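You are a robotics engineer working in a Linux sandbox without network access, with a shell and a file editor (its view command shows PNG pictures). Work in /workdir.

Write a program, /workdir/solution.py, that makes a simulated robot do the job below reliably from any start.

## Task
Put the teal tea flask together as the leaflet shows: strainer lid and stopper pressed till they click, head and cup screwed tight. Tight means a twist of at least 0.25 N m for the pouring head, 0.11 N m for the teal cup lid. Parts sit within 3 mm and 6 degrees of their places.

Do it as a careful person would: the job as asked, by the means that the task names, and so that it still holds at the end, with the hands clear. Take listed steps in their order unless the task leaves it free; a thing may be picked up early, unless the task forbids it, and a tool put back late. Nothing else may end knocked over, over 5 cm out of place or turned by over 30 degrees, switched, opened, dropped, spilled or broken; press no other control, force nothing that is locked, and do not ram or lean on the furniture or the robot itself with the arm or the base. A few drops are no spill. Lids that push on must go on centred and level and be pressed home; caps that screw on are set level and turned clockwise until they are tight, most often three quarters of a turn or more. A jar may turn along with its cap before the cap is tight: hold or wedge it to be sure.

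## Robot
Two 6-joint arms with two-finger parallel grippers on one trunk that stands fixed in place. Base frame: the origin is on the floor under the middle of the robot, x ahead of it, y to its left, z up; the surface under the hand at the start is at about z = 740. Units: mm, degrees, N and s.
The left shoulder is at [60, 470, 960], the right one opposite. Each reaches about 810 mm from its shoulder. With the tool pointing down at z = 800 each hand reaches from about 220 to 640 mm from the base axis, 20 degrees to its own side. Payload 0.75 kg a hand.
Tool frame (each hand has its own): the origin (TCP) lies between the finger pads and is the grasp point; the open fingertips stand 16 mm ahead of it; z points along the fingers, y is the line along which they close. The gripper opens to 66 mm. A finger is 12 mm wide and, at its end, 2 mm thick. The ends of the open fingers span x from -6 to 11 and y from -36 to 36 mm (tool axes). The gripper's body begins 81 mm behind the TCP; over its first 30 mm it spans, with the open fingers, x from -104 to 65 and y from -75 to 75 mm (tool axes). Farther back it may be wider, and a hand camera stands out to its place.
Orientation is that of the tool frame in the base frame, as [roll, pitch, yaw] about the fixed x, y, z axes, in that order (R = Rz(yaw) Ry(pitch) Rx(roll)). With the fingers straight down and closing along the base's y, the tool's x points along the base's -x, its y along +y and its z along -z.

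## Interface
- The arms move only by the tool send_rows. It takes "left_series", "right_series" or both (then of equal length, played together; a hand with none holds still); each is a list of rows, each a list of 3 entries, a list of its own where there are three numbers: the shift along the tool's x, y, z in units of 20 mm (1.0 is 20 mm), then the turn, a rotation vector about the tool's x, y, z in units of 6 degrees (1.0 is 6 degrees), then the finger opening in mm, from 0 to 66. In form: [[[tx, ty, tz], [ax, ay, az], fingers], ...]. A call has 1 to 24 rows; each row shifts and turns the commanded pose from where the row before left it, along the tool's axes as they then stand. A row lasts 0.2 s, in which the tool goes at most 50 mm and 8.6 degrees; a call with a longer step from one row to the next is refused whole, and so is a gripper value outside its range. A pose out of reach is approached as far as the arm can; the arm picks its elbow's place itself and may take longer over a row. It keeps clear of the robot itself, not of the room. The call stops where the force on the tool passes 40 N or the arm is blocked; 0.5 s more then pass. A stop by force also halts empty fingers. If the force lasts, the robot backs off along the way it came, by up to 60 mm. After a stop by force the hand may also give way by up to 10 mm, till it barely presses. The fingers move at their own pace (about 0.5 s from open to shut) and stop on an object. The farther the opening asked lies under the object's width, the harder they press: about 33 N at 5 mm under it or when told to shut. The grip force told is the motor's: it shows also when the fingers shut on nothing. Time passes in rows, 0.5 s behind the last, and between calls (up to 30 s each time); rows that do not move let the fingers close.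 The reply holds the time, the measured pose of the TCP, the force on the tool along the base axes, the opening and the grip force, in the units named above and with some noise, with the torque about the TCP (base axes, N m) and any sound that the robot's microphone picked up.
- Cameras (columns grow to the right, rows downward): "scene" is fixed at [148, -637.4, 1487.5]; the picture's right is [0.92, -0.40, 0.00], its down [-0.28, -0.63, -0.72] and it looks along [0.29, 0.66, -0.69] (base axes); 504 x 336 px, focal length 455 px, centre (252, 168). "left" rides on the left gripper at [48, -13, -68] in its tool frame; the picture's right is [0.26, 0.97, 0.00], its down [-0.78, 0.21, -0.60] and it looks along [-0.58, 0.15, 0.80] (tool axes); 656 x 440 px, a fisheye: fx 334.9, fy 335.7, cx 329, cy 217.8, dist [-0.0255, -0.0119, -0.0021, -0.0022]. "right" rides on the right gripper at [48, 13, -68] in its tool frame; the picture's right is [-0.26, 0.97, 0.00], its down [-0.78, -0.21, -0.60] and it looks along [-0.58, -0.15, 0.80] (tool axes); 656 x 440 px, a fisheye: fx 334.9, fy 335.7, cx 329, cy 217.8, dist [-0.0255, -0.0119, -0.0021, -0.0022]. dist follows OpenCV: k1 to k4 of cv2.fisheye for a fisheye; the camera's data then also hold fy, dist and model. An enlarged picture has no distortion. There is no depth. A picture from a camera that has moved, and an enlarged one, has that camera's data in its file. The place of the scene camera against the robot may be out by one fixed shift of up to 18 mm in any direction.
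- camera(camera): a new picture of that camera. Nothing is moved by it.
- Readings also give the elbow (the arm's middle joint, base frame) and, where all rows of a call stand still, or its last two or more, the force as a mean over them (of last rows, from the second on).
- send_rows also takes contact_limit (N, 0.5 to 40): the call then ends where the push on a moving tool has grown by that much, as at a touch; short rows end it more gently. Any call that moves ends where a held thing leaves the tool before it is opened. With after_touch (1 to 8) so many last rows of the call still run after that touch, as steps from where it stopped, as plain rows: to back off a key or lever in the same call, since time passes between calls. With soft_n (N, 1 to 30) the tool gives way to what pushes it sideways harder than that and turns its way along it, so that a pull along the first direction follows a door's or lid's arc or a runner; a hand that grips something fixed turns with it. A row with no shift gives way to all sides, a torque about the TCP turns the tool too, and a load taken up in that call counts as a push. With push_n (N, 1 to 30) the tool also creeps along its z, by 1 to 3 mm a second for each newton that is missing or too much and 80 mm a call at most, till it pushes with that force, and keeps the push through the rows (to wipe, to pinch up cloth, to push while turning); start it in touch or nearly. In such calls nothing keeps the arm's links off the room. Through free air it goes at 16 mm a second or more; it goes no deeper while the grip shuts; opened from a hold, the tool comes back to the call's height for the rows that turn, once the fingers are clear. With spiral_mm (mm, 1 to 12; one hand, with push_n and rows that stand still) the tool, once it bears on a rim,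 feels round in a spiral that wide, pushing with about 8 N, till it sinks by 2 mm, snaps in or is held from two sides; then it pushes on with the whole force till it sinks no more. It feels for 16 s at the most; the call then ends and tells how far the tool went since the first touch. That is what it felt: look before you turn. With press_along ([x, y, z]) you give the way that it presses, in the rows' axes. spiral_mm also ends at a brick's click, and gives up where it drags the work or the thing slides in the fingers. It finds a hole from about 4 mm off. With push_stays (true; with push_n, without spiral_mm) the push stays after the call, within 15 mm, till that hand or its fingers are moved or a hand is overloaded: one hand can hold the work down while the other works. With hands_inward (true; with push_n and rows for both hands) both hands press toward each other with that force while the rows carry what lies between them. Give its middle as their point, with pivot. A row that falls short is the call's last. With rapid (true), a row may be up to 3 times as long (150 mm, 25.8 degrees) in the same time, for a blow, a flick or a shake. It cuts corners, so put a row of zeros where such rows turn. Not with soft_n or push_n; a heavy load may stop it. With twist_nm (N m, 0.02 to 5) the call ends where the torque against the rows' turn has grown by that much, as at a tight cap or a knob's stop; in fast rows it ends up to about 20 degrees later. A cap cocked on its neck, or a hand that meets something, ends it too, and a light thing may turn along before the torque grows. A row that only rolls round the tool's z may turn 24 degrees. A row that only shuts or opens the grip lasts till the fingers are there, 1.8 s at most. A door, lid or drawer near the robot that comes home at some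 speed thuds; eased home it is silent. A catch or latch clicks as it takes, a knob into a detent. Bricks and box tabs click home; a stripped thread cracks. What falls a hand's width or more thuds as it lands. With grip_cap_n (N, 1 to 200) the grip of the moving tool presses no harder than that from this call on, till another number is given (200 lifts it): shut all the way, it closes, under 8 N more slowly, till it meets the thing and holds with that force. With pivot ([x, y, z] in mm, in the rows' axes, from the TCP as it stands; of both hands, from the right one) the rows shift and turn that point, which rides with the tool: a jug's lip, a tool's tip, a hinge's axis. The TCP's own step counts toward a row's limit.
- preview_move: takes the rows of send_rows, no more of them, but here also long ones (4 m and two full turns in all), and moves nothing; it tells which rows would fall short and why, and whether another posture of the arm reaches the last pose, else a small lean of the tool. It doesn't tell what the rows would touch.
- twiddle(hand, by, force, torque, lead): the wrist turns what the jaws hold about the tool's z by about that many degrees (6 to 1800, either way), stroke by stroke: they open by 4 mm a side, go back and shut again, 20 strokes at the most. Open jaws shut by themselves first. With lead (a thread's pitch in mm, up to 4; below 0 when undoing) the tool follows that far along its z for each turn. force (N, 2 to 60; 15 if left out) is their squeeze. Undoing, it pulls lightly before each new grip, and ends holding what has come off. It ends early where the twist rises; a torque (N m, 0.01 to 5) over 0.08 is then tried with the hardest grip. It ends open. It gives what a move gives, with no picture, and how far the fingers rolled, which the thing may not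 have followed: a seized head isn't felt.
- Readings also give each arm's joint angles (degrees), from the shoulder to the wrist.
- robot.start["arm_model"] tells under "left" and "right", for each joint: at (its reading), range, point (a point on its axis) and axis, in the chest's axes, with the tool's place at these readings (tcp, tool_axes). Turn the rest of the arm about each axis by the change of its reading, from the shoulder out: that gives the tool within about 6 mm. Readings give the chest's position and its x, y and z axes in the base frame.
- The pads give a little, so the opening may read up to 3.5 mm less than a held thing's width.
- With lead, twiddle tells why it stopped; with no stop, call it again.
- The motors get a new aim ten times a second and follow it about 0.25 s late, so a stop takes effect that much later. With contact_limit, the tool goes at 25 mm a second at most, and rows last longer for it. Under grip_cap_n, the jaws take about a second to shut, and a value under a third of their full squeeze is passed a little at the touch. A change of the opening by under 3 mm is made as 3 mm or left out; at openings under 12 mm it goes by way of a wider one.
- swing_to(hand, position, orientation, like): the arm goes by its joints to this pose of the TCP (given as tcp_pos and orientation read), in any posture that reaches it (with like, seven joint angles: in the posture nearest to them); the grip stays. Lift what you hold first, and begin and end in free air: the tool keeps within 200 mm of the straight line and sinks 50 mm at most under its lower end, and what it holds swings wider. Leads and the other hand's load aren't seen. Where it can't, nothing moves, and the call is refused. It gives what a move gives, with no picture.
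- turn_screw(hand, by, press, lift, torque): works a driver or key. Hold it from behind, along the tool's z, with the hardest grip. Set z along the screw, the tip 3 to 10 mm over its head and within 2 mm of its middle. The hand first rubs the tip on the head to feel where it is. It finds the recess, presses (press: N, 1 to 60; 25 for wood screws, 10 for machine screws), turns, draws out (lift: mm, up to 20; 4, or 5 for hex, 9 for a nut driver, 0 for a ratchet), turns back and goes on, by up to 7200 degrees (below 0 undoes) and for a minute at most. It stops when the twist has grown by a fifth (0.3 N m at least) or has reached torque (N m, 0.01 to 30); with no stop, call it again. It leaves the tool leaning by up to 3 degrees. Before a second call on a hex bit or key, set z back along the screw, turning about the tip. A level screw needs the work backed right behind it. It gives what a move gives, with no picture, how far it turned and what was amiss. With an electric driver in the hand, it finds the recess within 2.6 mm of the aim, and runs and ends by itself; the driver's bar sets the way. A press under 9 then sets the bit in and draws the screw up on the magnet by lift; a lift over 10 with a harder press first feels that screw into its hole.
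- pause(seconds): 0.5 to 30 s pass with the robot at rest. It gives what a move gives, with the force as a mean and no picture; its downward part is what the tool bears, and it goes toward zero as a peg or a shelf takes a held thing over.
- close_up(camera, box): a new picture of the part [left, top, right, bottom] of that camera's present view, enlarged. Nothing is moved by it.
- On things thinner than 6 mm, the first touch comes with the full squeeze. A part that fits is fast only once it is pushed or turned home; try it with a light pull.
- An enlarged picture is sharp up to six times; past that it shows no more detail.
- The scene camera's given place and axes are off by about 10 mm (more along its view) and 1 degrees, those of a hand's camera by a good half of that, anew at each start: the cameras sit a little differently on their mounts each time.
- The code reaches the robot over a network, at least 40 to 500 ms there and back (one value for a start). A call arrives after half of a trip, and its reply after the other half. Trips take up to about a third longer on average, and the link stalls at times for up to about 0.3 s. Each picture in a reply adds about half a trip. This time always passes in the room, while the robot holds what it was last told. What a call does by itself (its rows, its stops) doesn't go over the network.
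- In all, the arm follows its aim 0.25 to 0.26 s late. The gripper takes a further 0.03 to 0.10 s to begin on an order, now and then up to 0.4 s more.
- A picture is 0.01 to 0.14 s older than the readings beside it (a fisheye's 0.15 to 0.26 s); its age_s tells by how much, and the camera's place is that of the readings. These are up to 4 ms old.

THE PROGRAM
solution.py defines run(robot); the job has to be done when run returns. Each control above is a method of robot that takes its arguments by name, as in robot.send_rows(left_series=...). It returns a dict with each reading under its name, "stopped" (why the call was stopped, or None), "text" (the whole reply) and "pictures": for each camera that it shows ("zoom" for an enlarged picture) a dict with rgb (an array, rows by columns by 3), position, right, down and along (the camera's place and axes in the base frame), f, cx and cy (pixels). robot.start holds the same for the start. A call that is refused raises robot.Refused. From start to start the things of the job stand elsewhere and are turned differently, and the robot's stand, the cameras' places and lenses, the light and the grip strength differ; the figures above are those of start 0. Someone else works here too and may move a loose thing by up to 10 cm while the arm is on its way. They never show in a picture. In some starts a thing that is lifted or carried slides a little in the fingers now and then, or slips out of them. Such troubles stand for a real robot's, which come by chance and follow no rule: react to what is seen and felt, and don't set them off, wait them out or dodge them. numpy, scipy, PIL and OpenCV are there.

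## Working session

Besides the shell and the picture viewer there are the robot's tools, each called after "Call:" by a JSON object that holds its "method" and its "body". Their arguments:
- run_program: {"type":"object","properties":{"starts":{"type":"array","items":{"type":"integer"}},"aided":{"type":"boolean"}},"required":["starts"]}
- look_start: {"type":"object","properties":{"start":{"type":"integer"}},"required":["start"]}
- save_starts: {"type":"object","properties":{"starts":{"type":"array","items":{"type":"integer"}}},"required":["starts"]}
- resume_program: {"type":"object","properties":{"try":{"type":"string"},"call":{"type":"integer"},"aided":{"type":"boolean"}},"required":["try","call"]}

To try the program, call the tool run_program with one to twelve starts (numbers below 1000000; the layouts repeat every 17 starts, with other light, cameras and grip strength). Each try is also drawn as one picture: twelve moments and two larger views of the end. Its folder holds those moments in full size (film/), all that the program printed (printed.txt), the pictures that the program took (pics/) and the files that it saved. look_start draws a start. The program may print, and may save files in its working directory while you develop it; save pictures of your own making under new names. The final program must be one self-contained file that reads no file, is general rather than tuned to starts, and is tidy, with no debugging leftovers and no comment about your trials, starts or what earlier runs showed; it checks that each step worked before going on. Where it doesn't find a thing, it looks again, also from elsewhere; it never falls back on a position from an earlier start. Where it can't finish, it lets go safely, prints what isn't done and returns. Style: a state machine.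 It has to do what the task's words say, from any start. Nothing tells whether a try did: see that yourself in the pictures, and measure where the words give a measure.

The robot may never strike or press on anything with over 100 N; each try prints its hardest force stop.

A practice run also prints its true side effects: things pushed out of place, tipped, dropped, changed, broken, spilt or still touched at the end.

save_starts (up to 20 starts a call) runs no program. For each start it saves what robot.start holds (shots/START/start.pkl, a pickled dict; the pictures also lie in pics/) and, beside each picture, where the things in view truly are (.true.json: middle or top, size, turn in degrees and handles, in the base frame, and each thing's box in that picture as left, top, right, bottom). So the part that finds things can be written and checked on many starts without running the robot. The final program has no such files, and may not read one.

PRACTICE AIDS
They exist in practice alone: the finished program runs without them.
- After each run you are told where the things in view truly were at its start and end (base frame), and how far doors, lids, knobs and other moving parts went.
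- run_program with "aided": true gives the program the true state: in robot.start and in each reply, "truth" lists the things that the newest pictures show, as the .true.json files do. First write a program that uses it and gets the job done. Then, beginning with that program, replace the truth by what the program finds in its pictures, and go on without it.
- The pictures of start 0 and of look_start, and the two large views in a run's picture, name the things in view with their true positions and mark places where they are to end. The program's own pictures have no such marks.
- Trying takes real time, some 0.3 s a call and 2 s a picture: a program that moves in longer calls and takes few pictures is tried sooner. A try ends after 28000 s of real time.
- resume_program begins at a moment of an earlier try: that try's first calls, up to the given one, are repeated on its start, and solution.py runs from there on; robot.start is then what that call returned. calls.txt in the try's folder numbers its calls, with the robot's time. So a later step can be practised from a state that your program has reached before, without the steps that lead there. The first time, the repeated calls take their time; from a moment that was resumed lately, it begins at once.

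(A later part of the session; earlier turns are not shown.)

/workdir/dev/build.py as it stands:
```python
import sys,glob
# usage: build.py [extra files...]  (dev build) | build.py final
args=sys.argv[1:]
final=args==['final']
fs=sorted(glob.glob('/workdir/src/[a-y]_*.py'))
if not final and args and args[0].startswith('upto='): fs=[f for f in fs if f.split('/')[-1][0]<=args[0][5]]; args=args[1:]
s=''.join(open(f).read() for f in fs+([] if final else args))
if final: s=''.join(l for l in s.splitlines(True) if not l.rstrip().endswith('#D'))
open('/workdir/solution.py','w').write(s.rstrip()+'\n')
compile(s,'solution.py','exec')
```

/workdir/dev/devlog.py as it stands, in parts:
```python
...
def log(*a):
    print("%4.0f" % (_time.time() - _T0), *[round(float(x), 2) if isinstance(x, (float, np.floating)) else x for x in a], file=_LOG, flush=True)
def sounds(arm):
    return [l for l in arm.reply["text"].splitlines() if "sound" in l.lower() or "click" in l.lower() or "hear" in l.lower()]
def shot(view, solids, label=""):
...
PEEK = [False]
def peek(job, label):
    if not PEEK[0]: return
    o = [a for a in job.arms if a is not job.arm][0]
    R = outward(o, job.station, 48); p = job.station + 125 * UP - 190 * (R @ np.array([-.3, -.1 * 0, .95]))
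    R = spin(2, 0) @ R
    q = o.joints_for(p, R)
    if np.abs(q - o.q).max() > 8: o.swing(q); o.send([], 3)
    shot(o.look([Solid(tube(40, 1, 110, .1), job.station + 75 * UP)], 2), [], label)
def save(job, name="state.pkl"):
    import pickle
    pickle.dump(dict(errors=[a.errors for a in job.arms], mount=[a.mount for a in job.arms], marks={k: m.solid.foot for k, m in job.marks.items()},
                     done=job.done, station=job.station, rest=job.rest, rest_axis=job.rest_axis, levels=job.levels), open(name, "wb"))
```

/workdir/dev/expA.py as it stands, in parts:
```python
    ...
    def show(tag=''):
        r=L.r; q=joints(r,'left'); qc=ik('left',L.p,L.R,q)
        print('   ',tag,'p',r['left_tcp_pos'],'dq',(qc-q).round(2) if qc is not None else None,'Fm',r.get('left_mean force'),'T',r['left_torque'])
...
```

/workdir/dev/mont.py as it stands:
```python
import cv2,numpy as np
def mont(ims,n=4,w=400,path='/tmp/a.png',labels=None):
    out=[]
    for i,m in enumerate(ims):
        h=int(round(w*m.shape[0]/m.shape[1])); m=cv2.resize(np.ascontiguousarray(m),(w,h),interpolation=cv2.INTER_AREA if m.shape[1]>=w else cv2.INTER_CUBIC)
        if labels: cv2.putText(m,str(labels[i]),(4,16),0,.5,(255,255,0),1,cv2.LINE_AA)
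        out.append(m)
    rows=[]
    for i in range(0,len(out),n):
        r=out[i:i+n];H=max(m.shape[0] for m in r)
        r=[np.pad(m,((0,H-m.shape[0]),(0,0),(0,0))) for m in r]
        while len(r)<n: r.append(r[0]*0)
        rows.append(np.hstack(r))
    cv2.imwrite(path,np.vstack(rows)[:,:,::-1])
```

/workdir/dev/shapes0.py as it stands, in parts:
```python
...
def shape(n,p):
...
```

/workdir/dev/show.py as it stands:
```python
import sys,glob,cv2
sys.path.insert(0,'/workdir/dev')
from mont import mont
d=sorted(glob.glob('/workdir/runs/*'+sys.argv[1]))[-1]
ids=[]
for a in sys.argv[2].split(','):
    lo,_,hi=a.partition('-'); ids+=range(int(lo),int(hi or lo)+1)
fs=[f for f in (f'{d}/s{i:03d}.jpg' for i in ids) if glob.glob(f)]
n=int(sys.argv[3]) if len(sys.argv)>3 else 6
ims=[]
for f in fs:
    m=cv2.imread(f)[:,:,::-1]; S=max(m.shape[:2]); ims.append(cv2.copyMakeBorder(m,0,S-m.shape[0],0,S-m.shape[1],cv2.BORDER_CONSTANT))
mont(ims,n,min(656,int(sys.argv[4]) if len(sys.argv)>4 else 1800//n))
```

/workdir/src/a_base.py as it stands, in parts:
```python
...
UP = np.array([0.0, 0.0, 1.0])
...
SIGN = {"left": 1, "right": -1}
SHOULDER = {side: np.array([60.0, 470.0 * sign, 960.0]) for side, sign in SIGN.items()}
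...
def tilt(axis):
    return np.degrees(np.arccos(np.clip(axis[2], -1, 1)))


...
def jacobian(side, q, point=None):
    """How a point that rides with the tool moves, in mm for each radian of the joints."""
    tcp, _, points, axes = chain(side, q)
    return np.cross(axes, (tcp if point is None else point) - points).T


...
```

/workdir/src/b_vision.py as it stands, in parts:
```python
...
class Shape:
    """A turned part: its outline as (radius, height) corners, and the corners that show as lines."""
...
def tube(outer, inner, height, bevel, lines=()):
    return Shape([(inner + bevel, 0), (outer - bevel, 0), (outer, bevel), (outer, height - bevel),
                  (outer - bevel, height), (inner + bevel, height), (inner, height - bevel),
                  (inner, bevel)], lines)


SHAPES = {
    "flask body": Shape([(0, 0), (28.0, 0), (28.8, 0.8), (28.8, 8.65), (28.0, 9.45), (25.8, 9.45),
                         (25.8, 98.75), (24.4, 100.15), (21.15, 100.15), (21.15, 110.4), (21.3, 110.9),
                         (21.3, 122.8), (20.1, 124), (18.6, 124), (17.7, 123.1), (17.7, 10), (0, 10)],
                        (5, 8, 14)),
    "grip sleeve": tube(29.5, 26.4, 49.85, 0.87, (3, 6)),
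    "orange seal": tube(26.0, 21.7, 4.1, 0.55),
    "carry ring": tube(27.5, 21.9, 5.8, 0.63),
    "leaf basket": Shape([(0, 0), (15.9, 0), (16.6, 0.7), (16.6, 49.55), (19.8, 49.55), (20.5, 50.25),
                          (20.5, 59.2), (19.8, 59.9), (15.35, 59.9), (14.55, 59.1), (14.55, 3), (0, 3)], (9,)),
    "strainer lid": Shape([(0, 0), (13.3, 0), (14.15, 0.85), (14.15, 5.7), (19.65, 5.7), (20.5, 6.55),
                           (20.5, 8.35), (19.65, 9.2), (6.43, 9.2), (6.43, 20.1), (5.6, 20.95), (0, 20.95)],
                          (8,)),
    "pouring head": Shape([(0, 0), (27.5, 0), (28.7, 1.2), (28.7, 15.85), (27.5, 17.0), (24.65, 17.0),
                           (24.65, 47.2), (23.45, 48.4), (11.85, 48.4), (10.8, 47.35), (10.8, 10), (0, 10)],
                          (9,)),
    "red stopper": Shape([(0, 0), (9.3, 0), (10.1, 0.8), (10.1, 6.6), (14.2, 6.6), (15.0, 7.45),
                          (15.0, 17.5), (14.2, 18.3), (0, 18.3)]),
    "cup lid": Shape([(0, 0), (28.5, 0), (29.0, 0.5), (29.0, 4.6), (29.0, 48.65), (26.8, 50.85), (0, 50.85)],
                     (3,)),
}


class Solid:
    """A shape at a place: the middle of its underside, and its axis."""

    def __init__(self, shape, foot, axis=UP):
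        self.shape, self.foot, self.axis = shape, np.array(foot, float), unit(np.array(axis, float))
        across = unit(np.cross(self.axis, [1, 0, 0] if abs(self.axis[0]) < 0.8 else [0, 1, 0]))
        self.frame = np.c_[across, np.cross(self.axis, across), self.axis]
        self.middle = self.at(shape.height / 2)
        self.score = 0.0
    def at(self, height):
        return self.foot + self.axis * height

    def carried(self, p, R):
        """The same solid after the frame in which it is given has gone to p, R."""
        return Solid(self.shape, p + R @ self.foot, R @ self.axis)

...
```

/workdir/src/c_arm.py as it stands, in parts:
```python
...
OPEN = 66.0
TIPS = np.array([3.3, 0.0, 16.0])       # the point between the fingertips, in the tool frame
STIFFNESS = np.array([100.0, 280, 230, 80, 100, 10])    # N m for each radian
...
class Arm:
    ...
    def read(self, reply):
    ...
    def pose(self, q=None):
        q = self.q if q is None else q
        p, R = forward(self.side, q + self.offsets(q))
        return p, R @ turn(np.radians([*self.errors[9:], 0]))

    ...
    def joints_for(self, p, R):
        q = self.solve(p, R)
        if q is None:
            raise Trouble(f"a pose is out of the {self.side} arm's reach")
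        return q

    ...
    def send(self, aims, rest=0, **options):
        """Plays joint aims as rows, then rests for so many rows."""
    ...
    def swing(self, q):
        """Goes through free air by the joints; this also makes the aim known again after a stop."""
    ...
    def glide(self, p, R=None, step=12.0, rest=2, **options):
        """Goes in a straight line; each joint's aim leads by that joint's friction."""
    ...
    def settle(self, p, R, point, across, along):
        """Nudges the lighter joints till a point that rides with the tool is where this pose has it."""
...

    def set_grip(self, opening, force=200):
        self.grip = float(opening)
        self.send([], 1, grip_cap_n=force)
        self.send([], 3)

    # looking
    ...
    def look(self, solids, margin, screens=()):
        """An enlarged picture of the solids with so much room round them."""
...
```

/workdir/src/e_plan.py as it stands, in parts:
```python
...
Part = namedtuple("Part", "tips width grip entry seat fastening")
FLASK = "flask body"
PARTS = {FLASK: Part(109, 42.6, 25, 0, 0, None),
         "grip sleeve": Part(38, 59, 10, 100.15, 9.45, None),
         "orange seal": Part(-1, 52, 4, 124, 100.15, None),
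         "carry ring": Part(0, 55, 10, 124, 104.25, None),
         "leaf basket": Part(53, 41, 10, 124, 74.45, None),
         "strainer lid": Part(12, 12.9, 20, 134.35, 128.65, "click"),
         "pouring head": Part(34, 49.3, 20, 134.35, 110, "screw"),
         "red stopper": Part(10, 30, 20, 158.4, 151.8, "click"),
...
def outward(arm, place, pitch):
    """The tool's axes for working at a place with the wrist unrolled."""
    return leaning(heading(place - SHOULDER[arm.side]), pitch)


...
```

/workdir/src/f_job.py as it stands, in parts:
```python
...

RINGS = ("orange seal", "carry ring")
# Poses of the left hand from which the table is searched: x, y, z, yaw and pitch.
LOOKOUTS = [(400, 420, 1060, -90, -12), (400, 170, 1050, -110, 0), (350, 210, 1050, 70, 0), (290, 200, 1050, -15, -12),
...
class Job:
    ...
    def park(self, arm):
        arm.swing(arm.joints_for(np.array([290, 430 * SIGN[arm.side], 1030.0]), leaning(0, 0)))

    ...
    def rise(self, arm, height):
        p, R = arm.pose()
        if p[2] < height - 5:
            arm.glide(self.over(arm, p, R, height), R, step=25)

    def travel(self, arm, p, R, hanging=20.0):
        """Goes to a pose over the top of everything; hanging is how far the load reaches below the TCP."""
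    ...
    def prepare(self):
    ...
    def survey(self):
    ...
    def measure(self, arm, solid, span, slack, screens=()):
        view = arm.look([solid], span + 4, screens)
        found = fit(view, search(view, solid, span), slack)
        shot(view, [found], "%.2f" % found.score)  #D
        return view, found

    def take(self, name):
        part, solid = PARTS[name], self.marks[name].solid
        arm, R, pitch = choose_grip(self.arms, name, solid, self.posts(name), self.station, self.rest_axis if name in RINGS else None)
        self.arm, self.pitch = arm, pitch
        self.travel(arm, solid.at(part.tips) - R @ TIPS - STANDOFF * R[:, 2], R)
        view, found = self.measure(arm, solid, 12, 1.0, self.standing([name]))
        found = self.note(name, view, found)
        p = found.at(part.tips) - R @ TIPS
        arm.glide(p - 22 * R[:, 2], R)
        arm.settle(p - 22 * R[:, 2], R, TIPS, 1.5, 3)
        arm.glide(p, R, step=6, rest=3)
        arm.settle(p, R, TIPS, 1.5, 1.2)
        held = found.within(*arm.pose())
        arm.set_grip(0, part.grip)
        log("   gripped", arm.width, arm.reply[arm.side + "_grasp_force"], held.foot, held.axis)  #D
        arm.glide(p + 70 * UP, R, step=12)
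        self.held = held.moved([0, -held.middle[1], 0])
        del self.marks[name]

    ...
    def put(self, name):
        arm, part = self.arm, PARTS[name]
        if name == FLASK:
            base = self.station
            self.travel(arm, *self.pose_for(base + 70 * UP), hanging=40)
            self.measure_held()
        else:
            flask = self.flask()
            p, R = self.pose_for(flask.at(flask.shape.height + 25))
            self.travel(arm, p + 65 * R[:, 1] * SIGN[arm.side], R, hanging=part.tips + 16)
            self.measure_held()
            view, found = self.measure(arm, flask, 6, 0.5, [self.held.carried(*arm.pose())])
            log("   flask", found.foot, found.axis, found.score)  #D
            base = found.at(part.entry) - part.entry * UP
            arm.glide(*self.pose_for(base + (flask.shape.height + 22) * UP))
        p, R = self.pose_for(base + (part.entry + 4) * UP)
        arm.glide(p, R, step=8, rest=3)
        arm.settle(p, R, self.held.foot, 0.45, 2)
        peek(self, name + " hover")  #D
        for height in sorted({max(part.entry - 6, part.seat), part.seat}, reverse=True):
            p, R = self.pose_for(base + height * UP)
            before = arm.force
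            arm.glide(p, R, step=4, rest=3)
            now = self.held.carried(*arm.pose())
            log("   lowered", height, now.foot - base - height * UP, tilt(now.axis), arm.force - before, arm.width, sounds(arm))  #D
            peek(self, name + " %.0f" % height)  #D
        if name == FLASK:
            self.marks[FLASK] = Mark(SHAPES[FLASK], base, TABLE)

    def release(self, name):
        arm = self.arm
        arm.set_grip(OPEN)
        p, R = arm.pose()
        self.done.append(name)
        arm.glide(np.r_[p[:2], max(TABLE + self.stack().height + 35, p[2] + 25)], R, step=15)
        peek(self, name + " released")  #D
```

View /tmp/a.png

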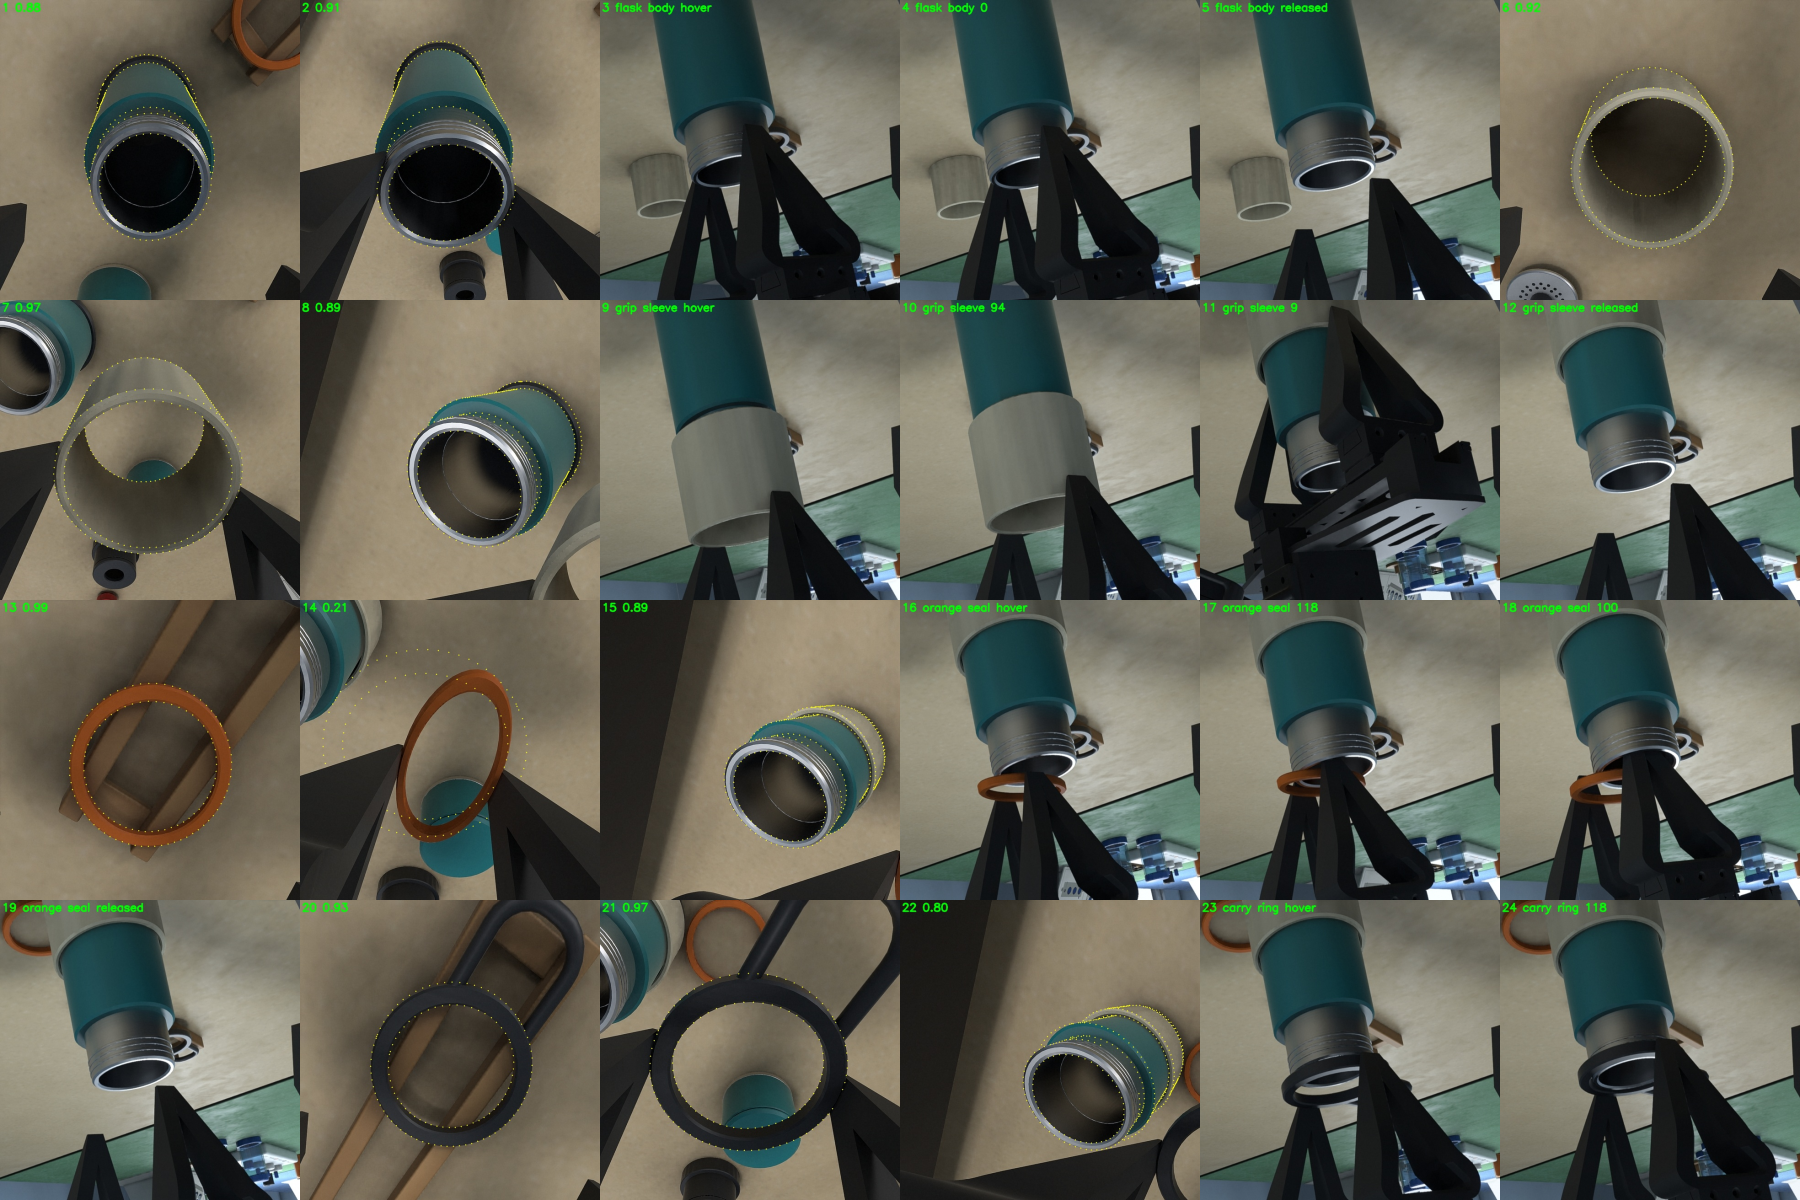

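```bash
cd /workdir
python3 dev/show.py 015_start0 2,8,29,36,37,38 3 656
```

```text
(no output)
```

View /tmp/a.png

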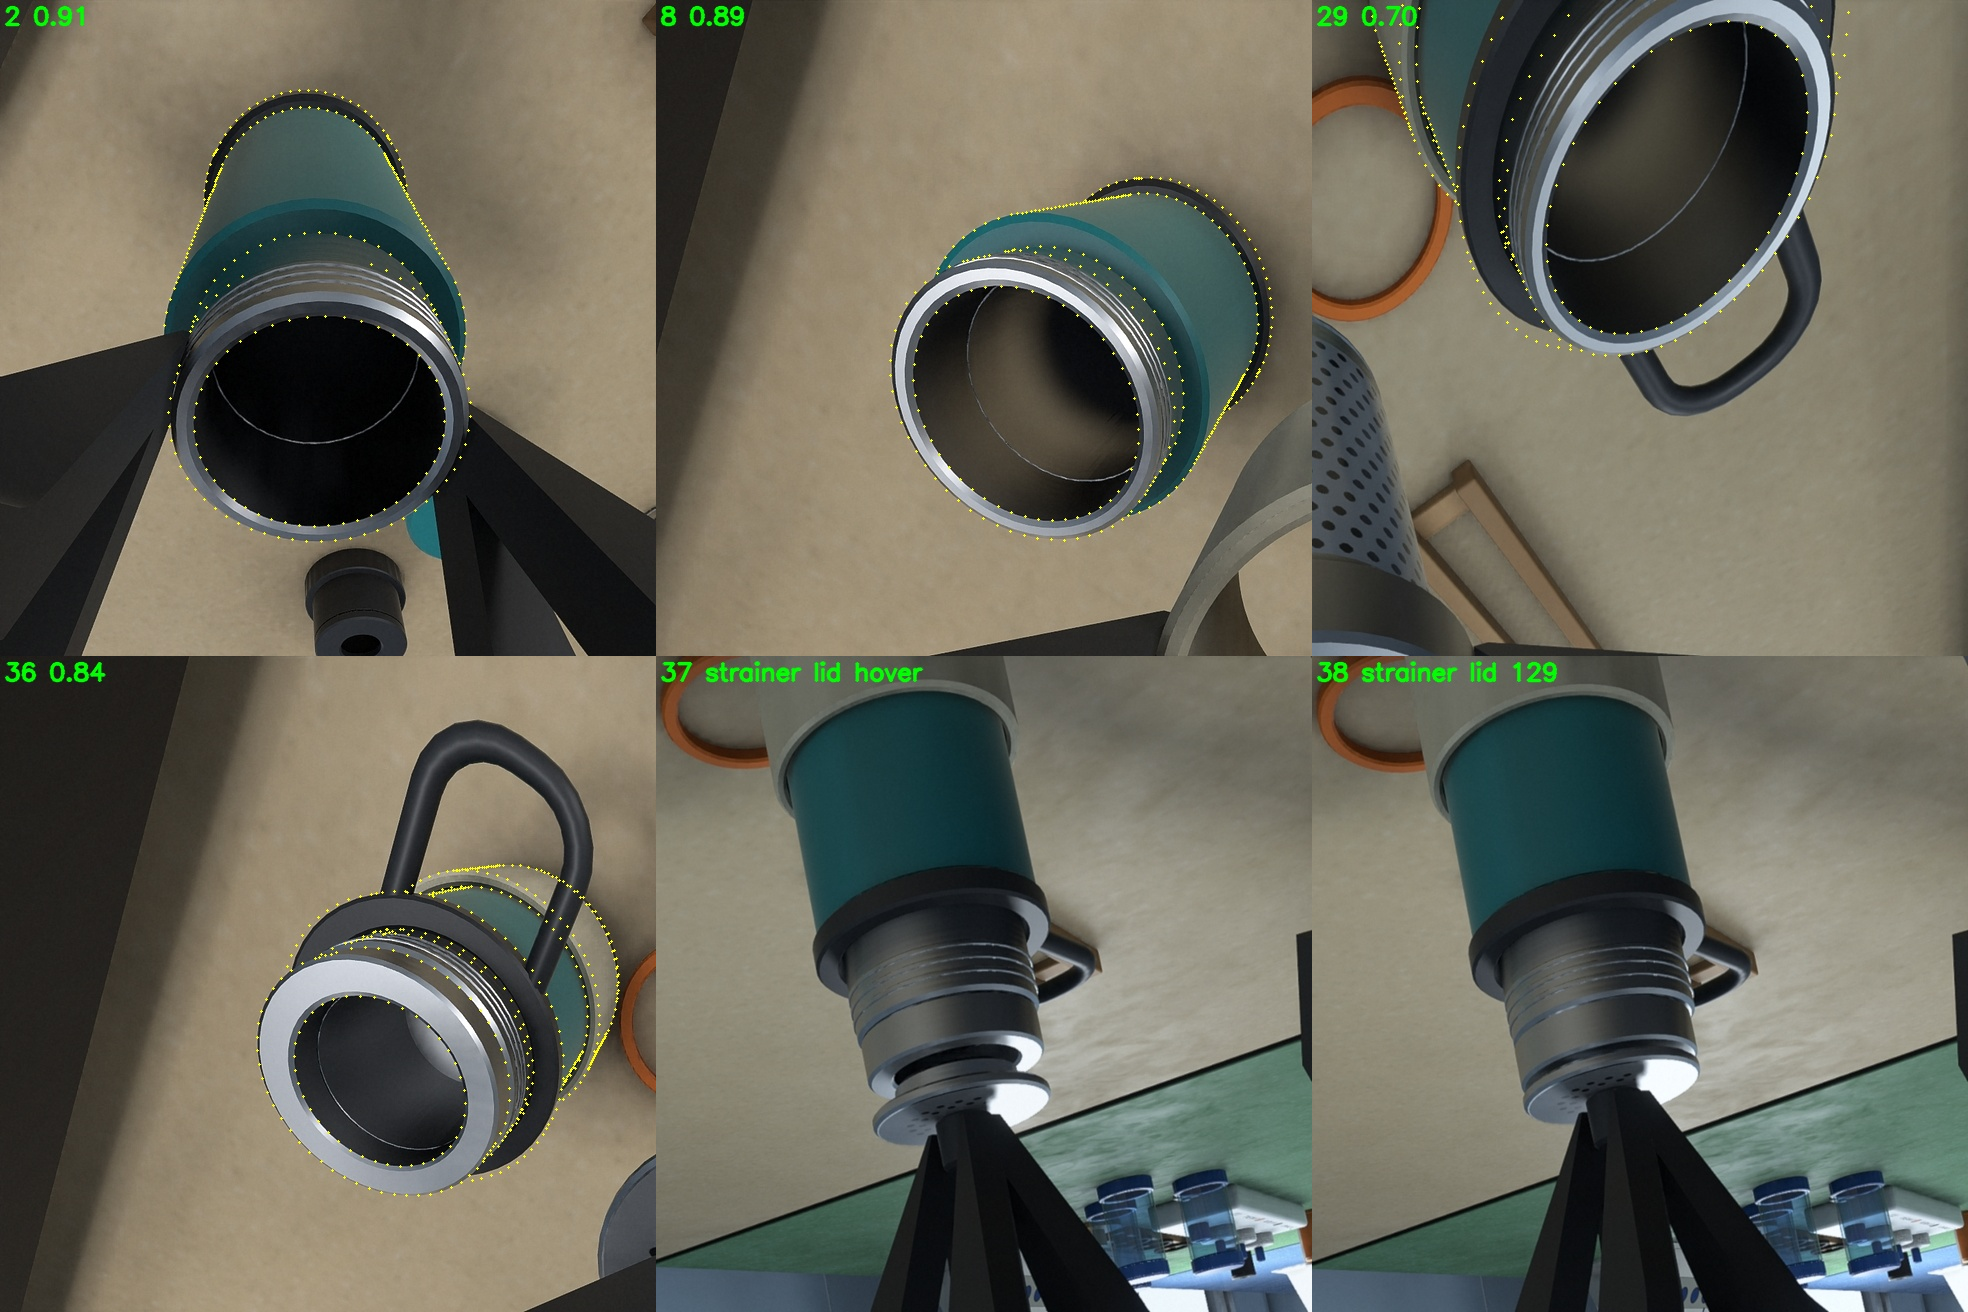

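```bash
cd /workdir && python3 - <<'E'
s=open('src/b_vision.py').read()
a=s.index('SHAPES = {'); b=s.index('class Solid:')
s=s[:a]+'''SHAPES = {
    "flask body": Shape([(0, 0), (28.2, 0), (29, 0.8), (29, 9.2), (28.2, 10), (26, 10), (26, 98.6), (24.6, 100),
                         (21.5, 100), (21.5, 122.9), (20.4, 124), (18.9, 124), (18, 123.1), (18, 10), (0, 10)],
                        (5, 8, 12)),
    "grip sleeve": tube(29.5, 26.5, 50, 0.85, (3, 6)),
    "orange seal": tube(26, 22, 4, 0.5),
    "carry ring": tube(27.5, 22, 6, 0.65),
    "leaf basket": Shape([(0, 0), (16, 0), (16.7, 0.7), (16.7, 50), (19.8, 50), (20.5, 50.7), (20.5, 59.3),
                          (19.8, 60), (15.4, 60), (14.6, 59.2), (14.6, 3), (0, 3)], (9,)),
    "strainer lid": Shape([(0, 0), (13.3, 0), (14.15, 0.85), (14.15, 5.7), (19.65, 5.7), (20.5, 6.55),
                           (20.5, 8.35), (19.65, 9.2), (6.43, 9.2), (6.43, 20.1), (5.6, 20.95), (0, 20.95)],
                          (8,)),
    "pouring head": Shape([(0, 0), (27.5, 0), (28.7, 1.2), (28.7, 15.85), (27.5, 17.0), (24.65, 17.0),
                           (24.65, 47.2), (23.45, 48.4), (11.85, 48.4), (10.8, 47.35), (10.8, 10), (0, 10)],
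                          (9,)),
    "red stopper": Shape([(0, 0), (9.3, 0), (10.1, 0.8), (10.1, 6.6), (14.2, 6.6), (15.0, 7.45),
                          (15.0, 17.5), (14.2, 18.3), (0, 18.3)]),
    "cup lid": Shape([(0, 0), (28.5, 0), (29.0, 0.5), (29.0, 4.6), (29.0, 48.65), (26.8, 50.85), (0, 50.85)],
                     (3,)),
}


'''+s[b:]
open('src/b_vision.py','w').write(s)
s=open('src/e_plan.py').read()
s=s.replace('Part(38, 59, 10, 100.15, 9.45, None)','Part(38, 59, 8, 100, 10, None)').replace('Part(-1, 52, 4, 124, 100.15, None)','Part(-1, 52, 0, 124, 100, None)').replace('124, 104.25','124, 104').replace('124, 74.45','124, 74').replace('134.35, 128.65','134, 128.3').replace('134.35, 110','134, 110')
open('src/e_plan.py','w').write(s)
s=open('src/c_arm.py').read()
s=s.replace('''    def set_grip(self, opening, force=200):
        self.grip = float(opening)
        self.send([], 1, grip_cap_n=force)
        self.send([], 3)
''','''    def pressing(self, force, point):
        """How far the aims must lead for a point of the tool to press straight down with this force."""
        p, R = self.pose()
        return np.degrees(-force * jacobian(self.side, self.q, p + R @ point)[2] / 1000 / STIFFNESS)

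    def set_grip(self, opening, force=200):
        self.grip = float(opening)
        self.send([], 1, grip_cap_n=force)
''')
open('src/c_arm.py','w').write(s)
s=open('src/f_job.py').read()
s=s.replace("arm.set_grip(0, part.grip)\n","arm.set_grip(*((0, part.grip) if part.grip else (part.width - SQUASH,)))\n")
s=s.replace("p + 65 * R[:, 1] * SIGN[arm.side], R, hanging","p + 65 * R[:, 1] * SIGN[arm.side] - (part.tips + 25) * R[:, 2] * [1, 1, 0], R, hanging")
s=s.replace('RINGS = ("orange seal", "carry ring")','RINGS = ("orange seal", "carry ring")\nSQUASH = 1.5')
s=s.replace('''        shot(view, [found], "%.2f" % found.score)  #D
''','''        shot(view, [found], "%.2f" % found.score)  #D
        keep(self, view, found)  #D
''')
s=s.replace("for height in sorted({max(part.entry - 6, part.seat), part.seat}, reverse=True):","""stops = {"orange seal": [120], "pouring head": [126, 116], "cup lid": [150, 133]}.get(name, {max(part.entry - 6, part.seat), part.seat})
        for height in sorted(stops, reverse=True):""")
s+='''
    def click(self, name):
        arm = self.arm
        start = arm.aim.copy()
        for force in (6, 12, 18, 24, 30, 36):
            ok = arm.send([start + arm.pressing(force, self.held.foot)], 2)
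            now = self.held.carried(*arm.pose())
            log("   press", force, now.foot - self.marks[FLASK].solid.foot, tilt(now.axis), arm.force, arm.width, sounds(arm))  #D
            if sounds(arm) or not ok:
                log(arm.reply["text"], list(arm.reply))  #D
                break
        peek(self, name + " pressed")  #D
        arm.send([start], 2)

    def hold(self, arm):
        flask = self.flask()
        R = outward(arm, flask.foot, 85)
        p = flask.at(78) + 4 * R[:, 2] - R @ TIPS
        self.rise(arm, 990)
        arm.swing(arm.joints_for(p - 110 * R[:, 2] + 90 * UP, R))
        arm.glide(p - 75 * R[:, 2], R, rest=4)
        view, found = self.measure(arm, flask, 8, 1.0)
        log("   holder sees", found.foot - flask.foot, found.axis, found.score)  #D
        p = found.at(78) + 4 * R[:, 2] - R @ TIPS
        arm.glide(p, R, step=10, rest=3)
        arm.settle(p, R, TIPS, 1.2, 3)
        arm.set_grip(0)
        log("   holding", arm.width, arm.force, arm.q)  #D

    def screw(self, name, torque):
        flask, part = self.flask(), PARTS[name]
        arm, holder = sorted(self.arms, key=lambda a: np.linalg.norm(flask.foot - SHOULDER[a.side]))
        for a in self.arms:
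            self.rise(a, 990)
            self.park(a)
        self.hold(holder)
        R = outward(arm, flask.foot, 0)
        cap = Solid(SHAPES[name], flask.at(part.seat + 3))
        centre = np.array([0.7, 0, 16])
        self.travel(arm, cap.at(part.tips) - R @ centre - 50 * R[:, 2], R)
        view, found = self.measure(arm, cap, 8, 1.5)
        log("   cap", found.foot - flask.foot, found.axis, found.score)  #D
        p = found.at(part.tips) - R @ centre
        arm.glide(p, R, step=8, rest=3)
        arm.settle(p, R, centre, 0.6, 2)
        for _ in range(3):
            before = arm.pose()[0]
            arm.read(self.robot.twiddle(hand=arm.side, by=540, force=20, torque=torque, lead=3))
            log(arm.reply["text"], arm.pose()[0] - before)  #D
            shot(holder.look([Solid(SHAPES[name], flask.at(part.seat - 5))], 25), [], "twiddled")  #D
            if arm.reply["stopped"]:
                break
        arm.swing(arm.q)
        arm.set_grip(OPEN)
        self.rise(arm, 1000)
        self.park(arm)
        holder.set_grip(OPEN)
        p, R = holder.pose()
        holder.glide(p - 75 * R[:, 2], R, rest=4)
        view, found = self.measure(holder, flask, 8, 1.0)
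        holder.glide(p - 110 * R[:, 2] + 90 * UP, R, step=25)
        self.park(holder)
'''
open('src/f_job.py','w').write(s)
E
cat >> dev/devlog.py <<'E'
KEEP = []
def keep(job, view, solid):
    import pickle
    names = {id(v): k for k, v in SHAPES.items()}
    what = names.get(id(solid.shape)) or [(names[id(s)], h) for s, h in solid.shape.members]
    pic = dict(view.picture); pic["rgb"] = cv2.imencode(".jpg", pic["rgb"], [1, 97, cv2.IMWRITE_JPEG_SAMPLING_FACTOR, cv2.IMWRITE_JPEG_SAMPLING_FACTOR_444])[1]
    KEEP.append(dict(n=_N[0], what=what, pic=pic, side=view.arm.side, q=view.q, errors=view.arm.errors.copy(), mount=view.arm.mount.copy(), width=view.arm.width,
                     foot=solid.foot, axis=solid.axis, score=solid.score, done=list(job.done)))
    pickle.dump(KEEP, open("views.pkl", "wb"))
E
cat > dev/expG.py <<'E'


def run(robot):
    global SQUASH
    PEEK[0]=True
    job=Job(robot); job.prepare(); job.survey(); save(job)
    SQUASH=1.2 if job.station[1]>0 else 2.2
    for i,name in enumerate(PARTS):
        log('==',name); save(job,'state%d.pkl'%i)
        PEEK[0]=name in ('orange seal','strainer lid','pouring head','red stopper','cup lid')
        if name==FLASK and np.linalg.norm(job.station-job.marks[FLASK].solid.foot)<3: continue
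        for a in job.arms: job.rise(a,990); job.park(a)
        job.take(name); job.put(name)
        if PARTS[name].fastening=='click': job.click(name)
        job.release(name)
        if PARTS[name].fastening=='screw': job.screw(name,.33 if name=='pouring head' else .16)
E
python3 dev/build.py dev/devlog.py dev/expG.py
```

```text
(no output)
```

Call:
{"method": "run_program", "body": {"starts": [3,12]}}

```text
start 3: the program crashed; ended at 549 s after 305 calls; force stops 4, the hardest at 48 N; side effects: tf body is still touched; picture: runs/016_start3/film.png
truly, at the start (base frame, mm): teal flask body middle [503.0, -98.0, 802.0], turned 137.0 degrees; grip sleeve middle [306.0, 143.0, 765.0], turned 79.0 degrees; orange seal middle [505.0, 257.0, 754.0], turned -72.0 degrees; carry ring middle [474.0, 352.0, 755.0], turned 108.0 degrees; leaf basket middle [378.0, -97.0, 770.0], turned 15.0 degrees; strainer lid middle [424.0, 143.0, 750.0], turned 48.0 degrees; pouring head middle [470.0, 34.0, 764.0], turned 165.0 degrees; red stopper middle [382.0, -12.0, 749.0], turned 107.0 degrees; teal cup lid middle [405.0, -174.0, 765.0], turned -23.0 degrees; ring rest middle [488.0, 310.0, 746.0], turned -72.0 degrees; leaflet middle [737.0, 8.0, 873.0], turned -86.0 degrees
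truly, at the end (base frame, mm): teal flask body middle [265.0, 7.0, 803.0], turned 167.0 degrees; grip sleeve middle [265.0, 7.0, 775.0], turned 55.0 degrees; orange seal middle [503.0, 260.0, 754.0], turned -75.0 degrees; carry ring middle [264.0, 21.0, 844.0], turned 92.0 degrees; leaf basket middle [472.0, -35.0, 805.0], turned -25.0 degrees; strainer lid middle [514.0, 139.0, 750.0], turned 43.0 degrees; pouring head middle [478.0, -43.0, 764.0], turned 142.0 degrees; red stopper middle [382.0, -12.0, 749.0], turned 107.0 degrees; teal cup lid middle [405.0, -174.0, 765.0], turned -23.0 degrees; ring rest middle [488.0, 310.0, 746.0], turned -72.0 degrees
Traceback (most recent call last):
  File "solution.py", line 1146, in run
    if PARTS[name].fastening=='screw': job.screw(name,.33 if name=='pouring head' else .16)
                                       ~~~~~~~~~^^^^^^^^^^^^^^^^^^^^^^^^^^^^^^^^^^^^^^^^^^^
  File "solution.py", line 1080, in screw
    arm.swing(arm.q)
    ~~~~~~~~~^^^^^^^
  File "solution.py", line 526, in swing
    raise Trouble(f"the {self.side} arm refused a move: {refusal}") from None
<run_path>.Trouble: the left arm refused a move: it found no way there; nothing moved

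start 12: the program crashed; ended at 98 s after 56 calls; force stops 0; side effects: none; picture: runs/016_start12/film.png
truly, at the start (base frame, mm): teal flask body middle [353.0, 187.0, 802.0], turned 28.0 degrees; grip sleeve middle [617.0, 410.0, 765.0], turned 173.0 degrees; orange seal middle [506.0, 253.0, 754.0], turned -55.0 degrees; carry ring middle [449.0, 335.0, 755.0], turned 125.0 degrees; leaf basket middle [452.0, 173.0, 770.0], turned 179.0 degrees; strainer lid middle [345.0, 408.0, 750.0], turned -65.0 degrees; pouring head middle [474.0, 70.0, 764.0], turned 152.0 degrees; red stopper middle [551.0, 79.0, 749.0], turned -177.0 degrees; teal cup lid middle [503.0, -55.0, 765.0], turned 151.0 degrees; ring rest middle [474.0, 298.0, 746.0], turned -55.0 degrees
truly, at the end (base frame, mm): teal flask body middle [353.0, 187.0, 802.0], turned 28.0 degrees; grip sleeve middle [617.0, 410.0, 765.0], turned 173.0 degrees; orange seal middle [506.0, 253.0, 754.0], turned -55.0 degrees; carry ring middle [449.0, 335.0, 755.0], turned 125.0 degrees; leaf basket middle [452.0, 173.0, 770.0], turned 179.0 degrees; strainer lid middle [345.0, 408.0, 750.0], turned -65.0 degrees; pouring head middle [474.0, 70.0, 764.0], turned 152.0 degrees; red stopper middle [551.0, 79.0, 749.0], turned -177.0 degrees; teal cup lid middle [503.0, -55.0, 765.0], turned 151.0 degrees; ring rest middle [474.0, 298.0, 746.0], turned -55.0 degrees
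Traceback (most recent call last):
  File "solution.py", line 1136, in run
    job=Job(robot); job.prepare(); job.survey(); save(job)
                                   ~~~~~~~~~~^^
  File "solution.py", line 951, in survey
    self.station = choose_station(self.arms, self.marks[FLASK].solid.foot, self.posts(FLASK))
                                             ~~~~~~~~~~^^^^^^^
KeyError: 'flask body'
```

```bash
cd /workdir; grep -v settle runs/016_start3/log.txt | cut -c1-330 | tail -n +3
```

```text
  70 == flask body
  73    grip flask body right room 58 yaw 40 pitch 9
  77       [pic 1] 0.91
  77    note flask body score 0.91 [-0.28  0.29  0.76  0.08  0.57] [503.23 -99.08 745.82] 0.44
  85    gripped 41.6 23.2 [ 18.15  -0.81 122.71] [-0.15  0.   -0.99]
  95       [pic 2] 0.91
  95    held 0.91 [ 19.02  -0.43 122.4 ] [-0.15  0.   -0.99] 41.6
 127    lowered 0 [0.97 2.86 7.87] 0.78 [ -7.34 -18.19  -8.66] 41.3 []
 130 == grip sleeve
 135    grip grip sleeve left room 26 yaw -40 pitch 0
 141       [pic 3] 0.92
 141    note grip sleeve score 0.92 [-0.04 -0.45  0.66 -0.46 -0.32] [308.32 143.5  742.49] 0.54
 150    gripped 58.1 8.5 [ 4.86  0.57 55.14] [ 0.   -0.01 -1.  ]
 163       [pic 4] 0.90
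 163    held 0.90 [ 4.59  0.35 54.  ] [-0.   -0.01 -1.  ] 58.1
 164       [pic 5] 0.88
 164    flask [268.52   8.8  739.27] [-0.01 -0.01  1.  ] 0.88
 193    lowered 94 [ 0.92 -0.32  3.5 ] 0.22 [-0.17 -0.19  1.12] 58.1 []
 202    lowered 10 [ 0.92 -0.73  1.16] 0.39 [ 0.26 -1.12  4.28] 58.1 []
 204 == orange seal
 207    grip orange seal left room 23 yaw -70 pitch 0
 211       [pic 6] 0.65
 211    note orange seal score 0.65 [-0.88  0.46  1.3   0.01  0.01] [506.92 257.63 754.43] 0.05
 217    gripped 51.3 0.5 [ 4.05 -1.1  15.4 ] [-0.  0. -1.]
 225       [pic 7] 0.10
 225    held 0.10 [ 1.03 -2.96 13.87] [ 0.    0.01 -1.  ] 51.0
 226       [pic 8] 0.88
 226    flask [267.86   8.16 738.31] [-0.   -0.01  1.  ] 0.88
 244       [pic 9] orange seal hover
 247    lowered 120 [ 1.28 -2.47  4.09] 0.42 [  4.9  -10.2    3.65] 51.0 []
 248       [pic 10] orange seal 120
 251       [pic 11] orange seal released
 251 == carry ring
 259    grip carry ring left room 32 yaw -50 pitch 0
 265       [pic 12] 0.90
 265    note carry ring score 0.90 [ 0.08  0.3   0.18  0.05 -0.07] [481.38 338.44 752.28] 0.27
 274    gripped 54.3 8.4 [ 4.42 -0.87 16.22] [-0.01  0.   -1.  ]
 286       [pic 13] 0.93
 286    held 0.93 [ 3.02  0.08 15.8 ] [-0. -0. -1.] 54.3
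 288       [pic 14] 0.83
 288    flask [267.65   8.27 738.82] [ 0. -0.  1.] 0.83
 299    lowered 118 [ 0.48 -0.03  2.41] 0.22 [0.27 0.02 0.33] 54.3 []
 302    lowered 104 [ 0.61 -0.81  1.27] 0.14 [-0.31  0.75  0.08] 54.3 []
 305 == leaf basket
 309    grip leaf basket right room 24 yaw 50 pitch 0
 313       [pic 15] 0.88
 313    note leaf basket score 0.88 [ 0.44 -0.14  0.74  0.33  0.18] [379.18 -95.1  741.39] 0.34
 319    gripped 40.2 8.8 [ 4.22  0.24 69.73] [-0.01 -0.   -1.  ]
 328       [pic 16] 0.91
 328    held 0.91 [ 3.56 -0.25 69.02] [-0.01  0.   -1.  ] 40.2
 330       [pic 17] 0.70
 330    flask [267.69   9.47 740.37] [0.01 0.   1.  ] 0.7
 348    lowered 118 [-0.35 -0.33  0.21] 0.14 [ 5.98 16.06  4.25] 40.2 []
 354    lowered 74 [-0.62 -0.2   1.05] 0.08 [-1.75 -4.47  4.06] 40.2 []
 357 == strainer lid
 362    grip strainer lid left room 48 yaw -40 pitch 0
 368       [pic 18] 0.74
 368    note strainer lid score 0.74 [ 0.79 -0.87 -4.85  0.34 -0.01] [427.33 143.09 734.38] 0.47
 377    gripped 0.0 5.4 [ 4.29  0.32 28.97] [-0.01  0.   -1.  ]
 385       [pic 19] 0.13
 385    held 0.13 [ 4.68  3.05 32.71] [-0.01  0.   -1.  ] 0.0
 386       [pic 20] 0.79
 386    flask [268.36   8.74 739.37] [-0.01 -0.01  1.  ] 0.79
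 396       [pic 21] strainer lid hover
 398    lowered 128.3 [-0.08 -0.15  2.55] 0.15 [ 1.39 -4.16  1.14] 0.0 []
 399       [pic 22] strainer lid 128
 400    press 6 [ -3.46   0.49 120.67] 1.05 [-1.82  2.69  0.91] 0.0 []
 401    press 12 [ -4.59   3.65 113.86] 1.78 [0.08 0.08 1.73] 0.0 []
 402    press 18 [ -5.16   5.63 107.12] 2.67 [-0.52  0.55  1.44] 0.0 []
 406    press 24 [ -5.68   9.95 101.29] 3.45 [ 0.88 -1.17  3.14] 0.0 []
 412    press 30 [-6.29 11.23 97.13] 3.96 [ 1.16 -1.12  7.86] 0.0 []
 415    press 36 [-5.98 10.97 96.59] 3.85 [ 1.29 -2.04 12.77] 0.0 []
 417       [pic 23] strainer lid pressed
 435       [pic 24] strainer lid released
 435 == pouring head
 445    grip pouring head left room 37 yaw -50 pitch 9
 452       [pic 25] 0.66
 452    note pouring head score 0.66 [-0.33  0.16  0.57 -0.4  -0.17] [471.63  34.96 741.19] 0.35
 459    STOP left stopped in row 2 (left hand): the force on the tool passed its limit at 41 N (the readings are from after the stop); the commanded pose is now the measured one [-5.8  6.9 -0.6]
 482    STOP left stopped in row 2 (left hand): the force on the tool passed its limit at 48 N (the readings are from after the stop); the commanded pose is now the measured one [-8.7  8.7 -0.7]
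 486    STOP left stopped in row 4 (left hand): the force on the tool passed its limit at 40 N (the readings are from after the stop); the commanded pose is now the measured one [ 13.84 -14.83  35.01]
 492    STOP left stopped in row 2 (left hand): the force on the tool passed its limit at 48 N (the readings are from after the stop); the commanded pose is now the measured one [-6.7  5.5 -0.4]
 501    gripped 0.0 4.2 [-23.43   2.87  74.91] [-0.34  0.01 -0.94]
 506       [pic 26] 0.12
 506    held 0.12 [-25.45  -5.38  80.03] [-0.34  0.01 -0.94] 0.0
 507       [pic 27] 0.62
 507    flask [268.27   7.54 735.18] [-0.01  0.    1.  ] 0.62
 517       [pic 28] pouring head hover
 518    lowered 126 [ 0.92 -1.44  2.65] 0.46 [ 1.44 -2.1   1.62] 0.0 []
 519       [pic 29] pouring head 126
 520    lowered 116 [ 0.67 -1.31  2.45] 0.49 [-0.06 -0.01  0.11] 0.0 []
 521       [pic 30] pouring head 116
 524       [pic 31] pouring head released
 533       [pic 32] 0.61
 533    holder sees [-3.63  2.6  -4.54] [ 0. -0.  1.] 0.61
 547    holding 41.0 [ 0.2  -0.92  1.15] [ 68.9   31.95 127.8   -2.8  -62.32  -2.1 ]
 555       [pic 33] 0.29
 555    cap [ -6.24  -3.06 100.76] [-0.01 -0.    1.  ] 0.29
 610 t: 548.0
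left_tcp_pos: [252.0, 19.0, 884.6]
left_orientation: [-176.9, -2.7, 118.6]
left_contact_force: [0.0, 1.8, 1.8]
left_mean force: [-0.76, 2.06, 0.98]
left_torque: [0.04, 0.07, -0.01]
left_gripper_width: 0.0
left_grasp_force: 5.7
left_joint angles: [65.6, 33.2, 0.0, 75.2, 3.4, 74.2, 3.2]
left_elbow: [148.0, 275.1, 1178.0]
right_tcp_pos: [233.7, 8.9, 868.3]
right_orientation: [-158.8, 81.1, -87.0]
right_contact_force: [0.6, -0.7, 0.1]
right_mean force: [-0.12, 0.65, 0.01]
right_torque: [-0.18, 0.06, 0.0]
right_gripper_width: 41.0
right_grasp_force: 32.5
right_joint angles: [69.1, 32.7, 0.0, 127.9, -2.8, -62.2, -2.3]
right_elbow: [136.3, -272.0, 1180.2]
chest position: [-0.1, -0.1, 960.0]
chest axes: [[1.0, 0.0, 0.0], [0.0, 1.0, 0.0], [0.0, 0.0, 1.0]]
stops so far: 4, the hardest at 48 N
fingers rolled: 0.0
strokes: 0
stopped: the jaws are shut, and hold nothing [ -9.12  10.24 -13.04]
 611       [pic 34] twiddled
```

```bash
cd /workdir; python3 dev/show.py 016_start3 1,2,5,6,7,18,19,25,32,34 5 380; head -2 runs/016_start12/log.txt | cut -c1-600; grep -n -A12 "== flask" runs/016_start3/log.txt | cut -c1-200 | tail -8; sed -n '/pic 2\]/,/== grip/p' runs/016_start3/log.txt | cut -c1-120; sed -n '/== strainer/,/gripped/p' runs/016_start3/log.txt | cut -c1-120
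```

```text
  71 survey {'leaf basket': (4, array([458., 180., 740.])), 'pouring head': (3, array([482.,  76., 740.])), 'carry ring': (3, array([460., 331., 752.])), 'strainer lid': (3, array([346., 415., 740.])), 'orange seal': (3, array([512., 262., 752.])), 'red stopper': (2, array([561.,  86., 740.])), 'cup lid': (2, array([509., -53., 740.])), 'grip sleeve': (1, array([622., 422., 740.]))}
 122 survey {'pouring head': (9, array([470.,  69., 740.])), 'cup lid': (8, array([500., -57., 740.])), 'red stopper': (7, array([549.,  77., 740.])), 'leaf basket': (9, array([449., 173., 740.])), 'orange seal': (7, array([503., 253., 752.])), 'carry ring': (5, array([454., 322., 752.])), 'strainer lid': (4, array([342., 408., 740.])), 'grip sleeve': (2, array([615., 410., 740.]))}
8-  80       settle [-1.48 -1.33 -3.74 -0.16  0.19  0.08]
9-  82       settle [ 0.83  0.16  1.59  0.07 -0.24  0.1 ]
10-  83       settle [ 1.25  0.67  1.26  0.27 -0.48  0.11]
11-  85    gripped 41.6 23.2 [ 18.15  -0.81 122.71] [-0.15  0.   -0.99]
12-  95       [pic 2] 0.91
13-  95    held 0.91 [ 19.02  -0.43 122.4 ] [-0.15  0.   -0.99] 41.6
14-  98       settle [-2.51 -3.72 -5.99 -0.76  0.49  0.26]
15- 100       settle [-1.92 -3.65 -5.64 -0.83  0.3  -0.03]
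  95       [pic 2] 0.91
  95    held 0.91 [ 19.02  -0.43 122.4 ] [-0.15  0.   -0.99] 41.6
  98       settle [-2.51 -3.72 -5.99 -0.76  0.49  0.26]
 100       settle [-1.92 -3.65 -5.64 -0.83  0.3  -0.03]
 103       settle [-1.53 -2.71 -4.99 -0.76  0.26  0.5 ]
 105       settle [-0.33 -2.37 -4.05 -0.88  0.34 -0.23]
 108       settle [-0.46 -1.98 -4.02 -0.85  0.35  0.12]
 111       settle [-0.35 -1.88 -4.11 -0.84  0.35  0.11]
 114       settle [-0.19 -1.38 -3.94 -0.8   0.33  0.12]
 117       settle [-0.27 -1.2  -3.98 -0.8   0.41  0.23]
 120       settle [-0.1  -0.97 -3.99 -0.84  0.43  0.22]
 127    lowered 0 [0.97 2.86 7.87] 0.78 [ -7.34 -18.19  -8.66] 41.3 []
 130 == grip sleeve
 357 == strainer lid
 362    grip strainer lid left room 48 yaw -40 pitch 0
 368       [pic 18] 0.74
 368    note strainer lid score 0.74 [ 0.79 -0.87 -4.85  0.34 -0.01] [427.33 143.09 734.38] 0.47
 371       settle [-1.87  0.56 -0.94  0.    0.13 -0.15]
 373       settle [ 0.13 -0.17  0.97 -0.16 -0.05 -0.06]
 375       settle [-0.46  0.85 -0.97  0.12 -0.   -0.02]
 377    gripped 0.0 5.4 [ 4.29  0.32 28.97] [-0.01  0.   -1.  ]
```

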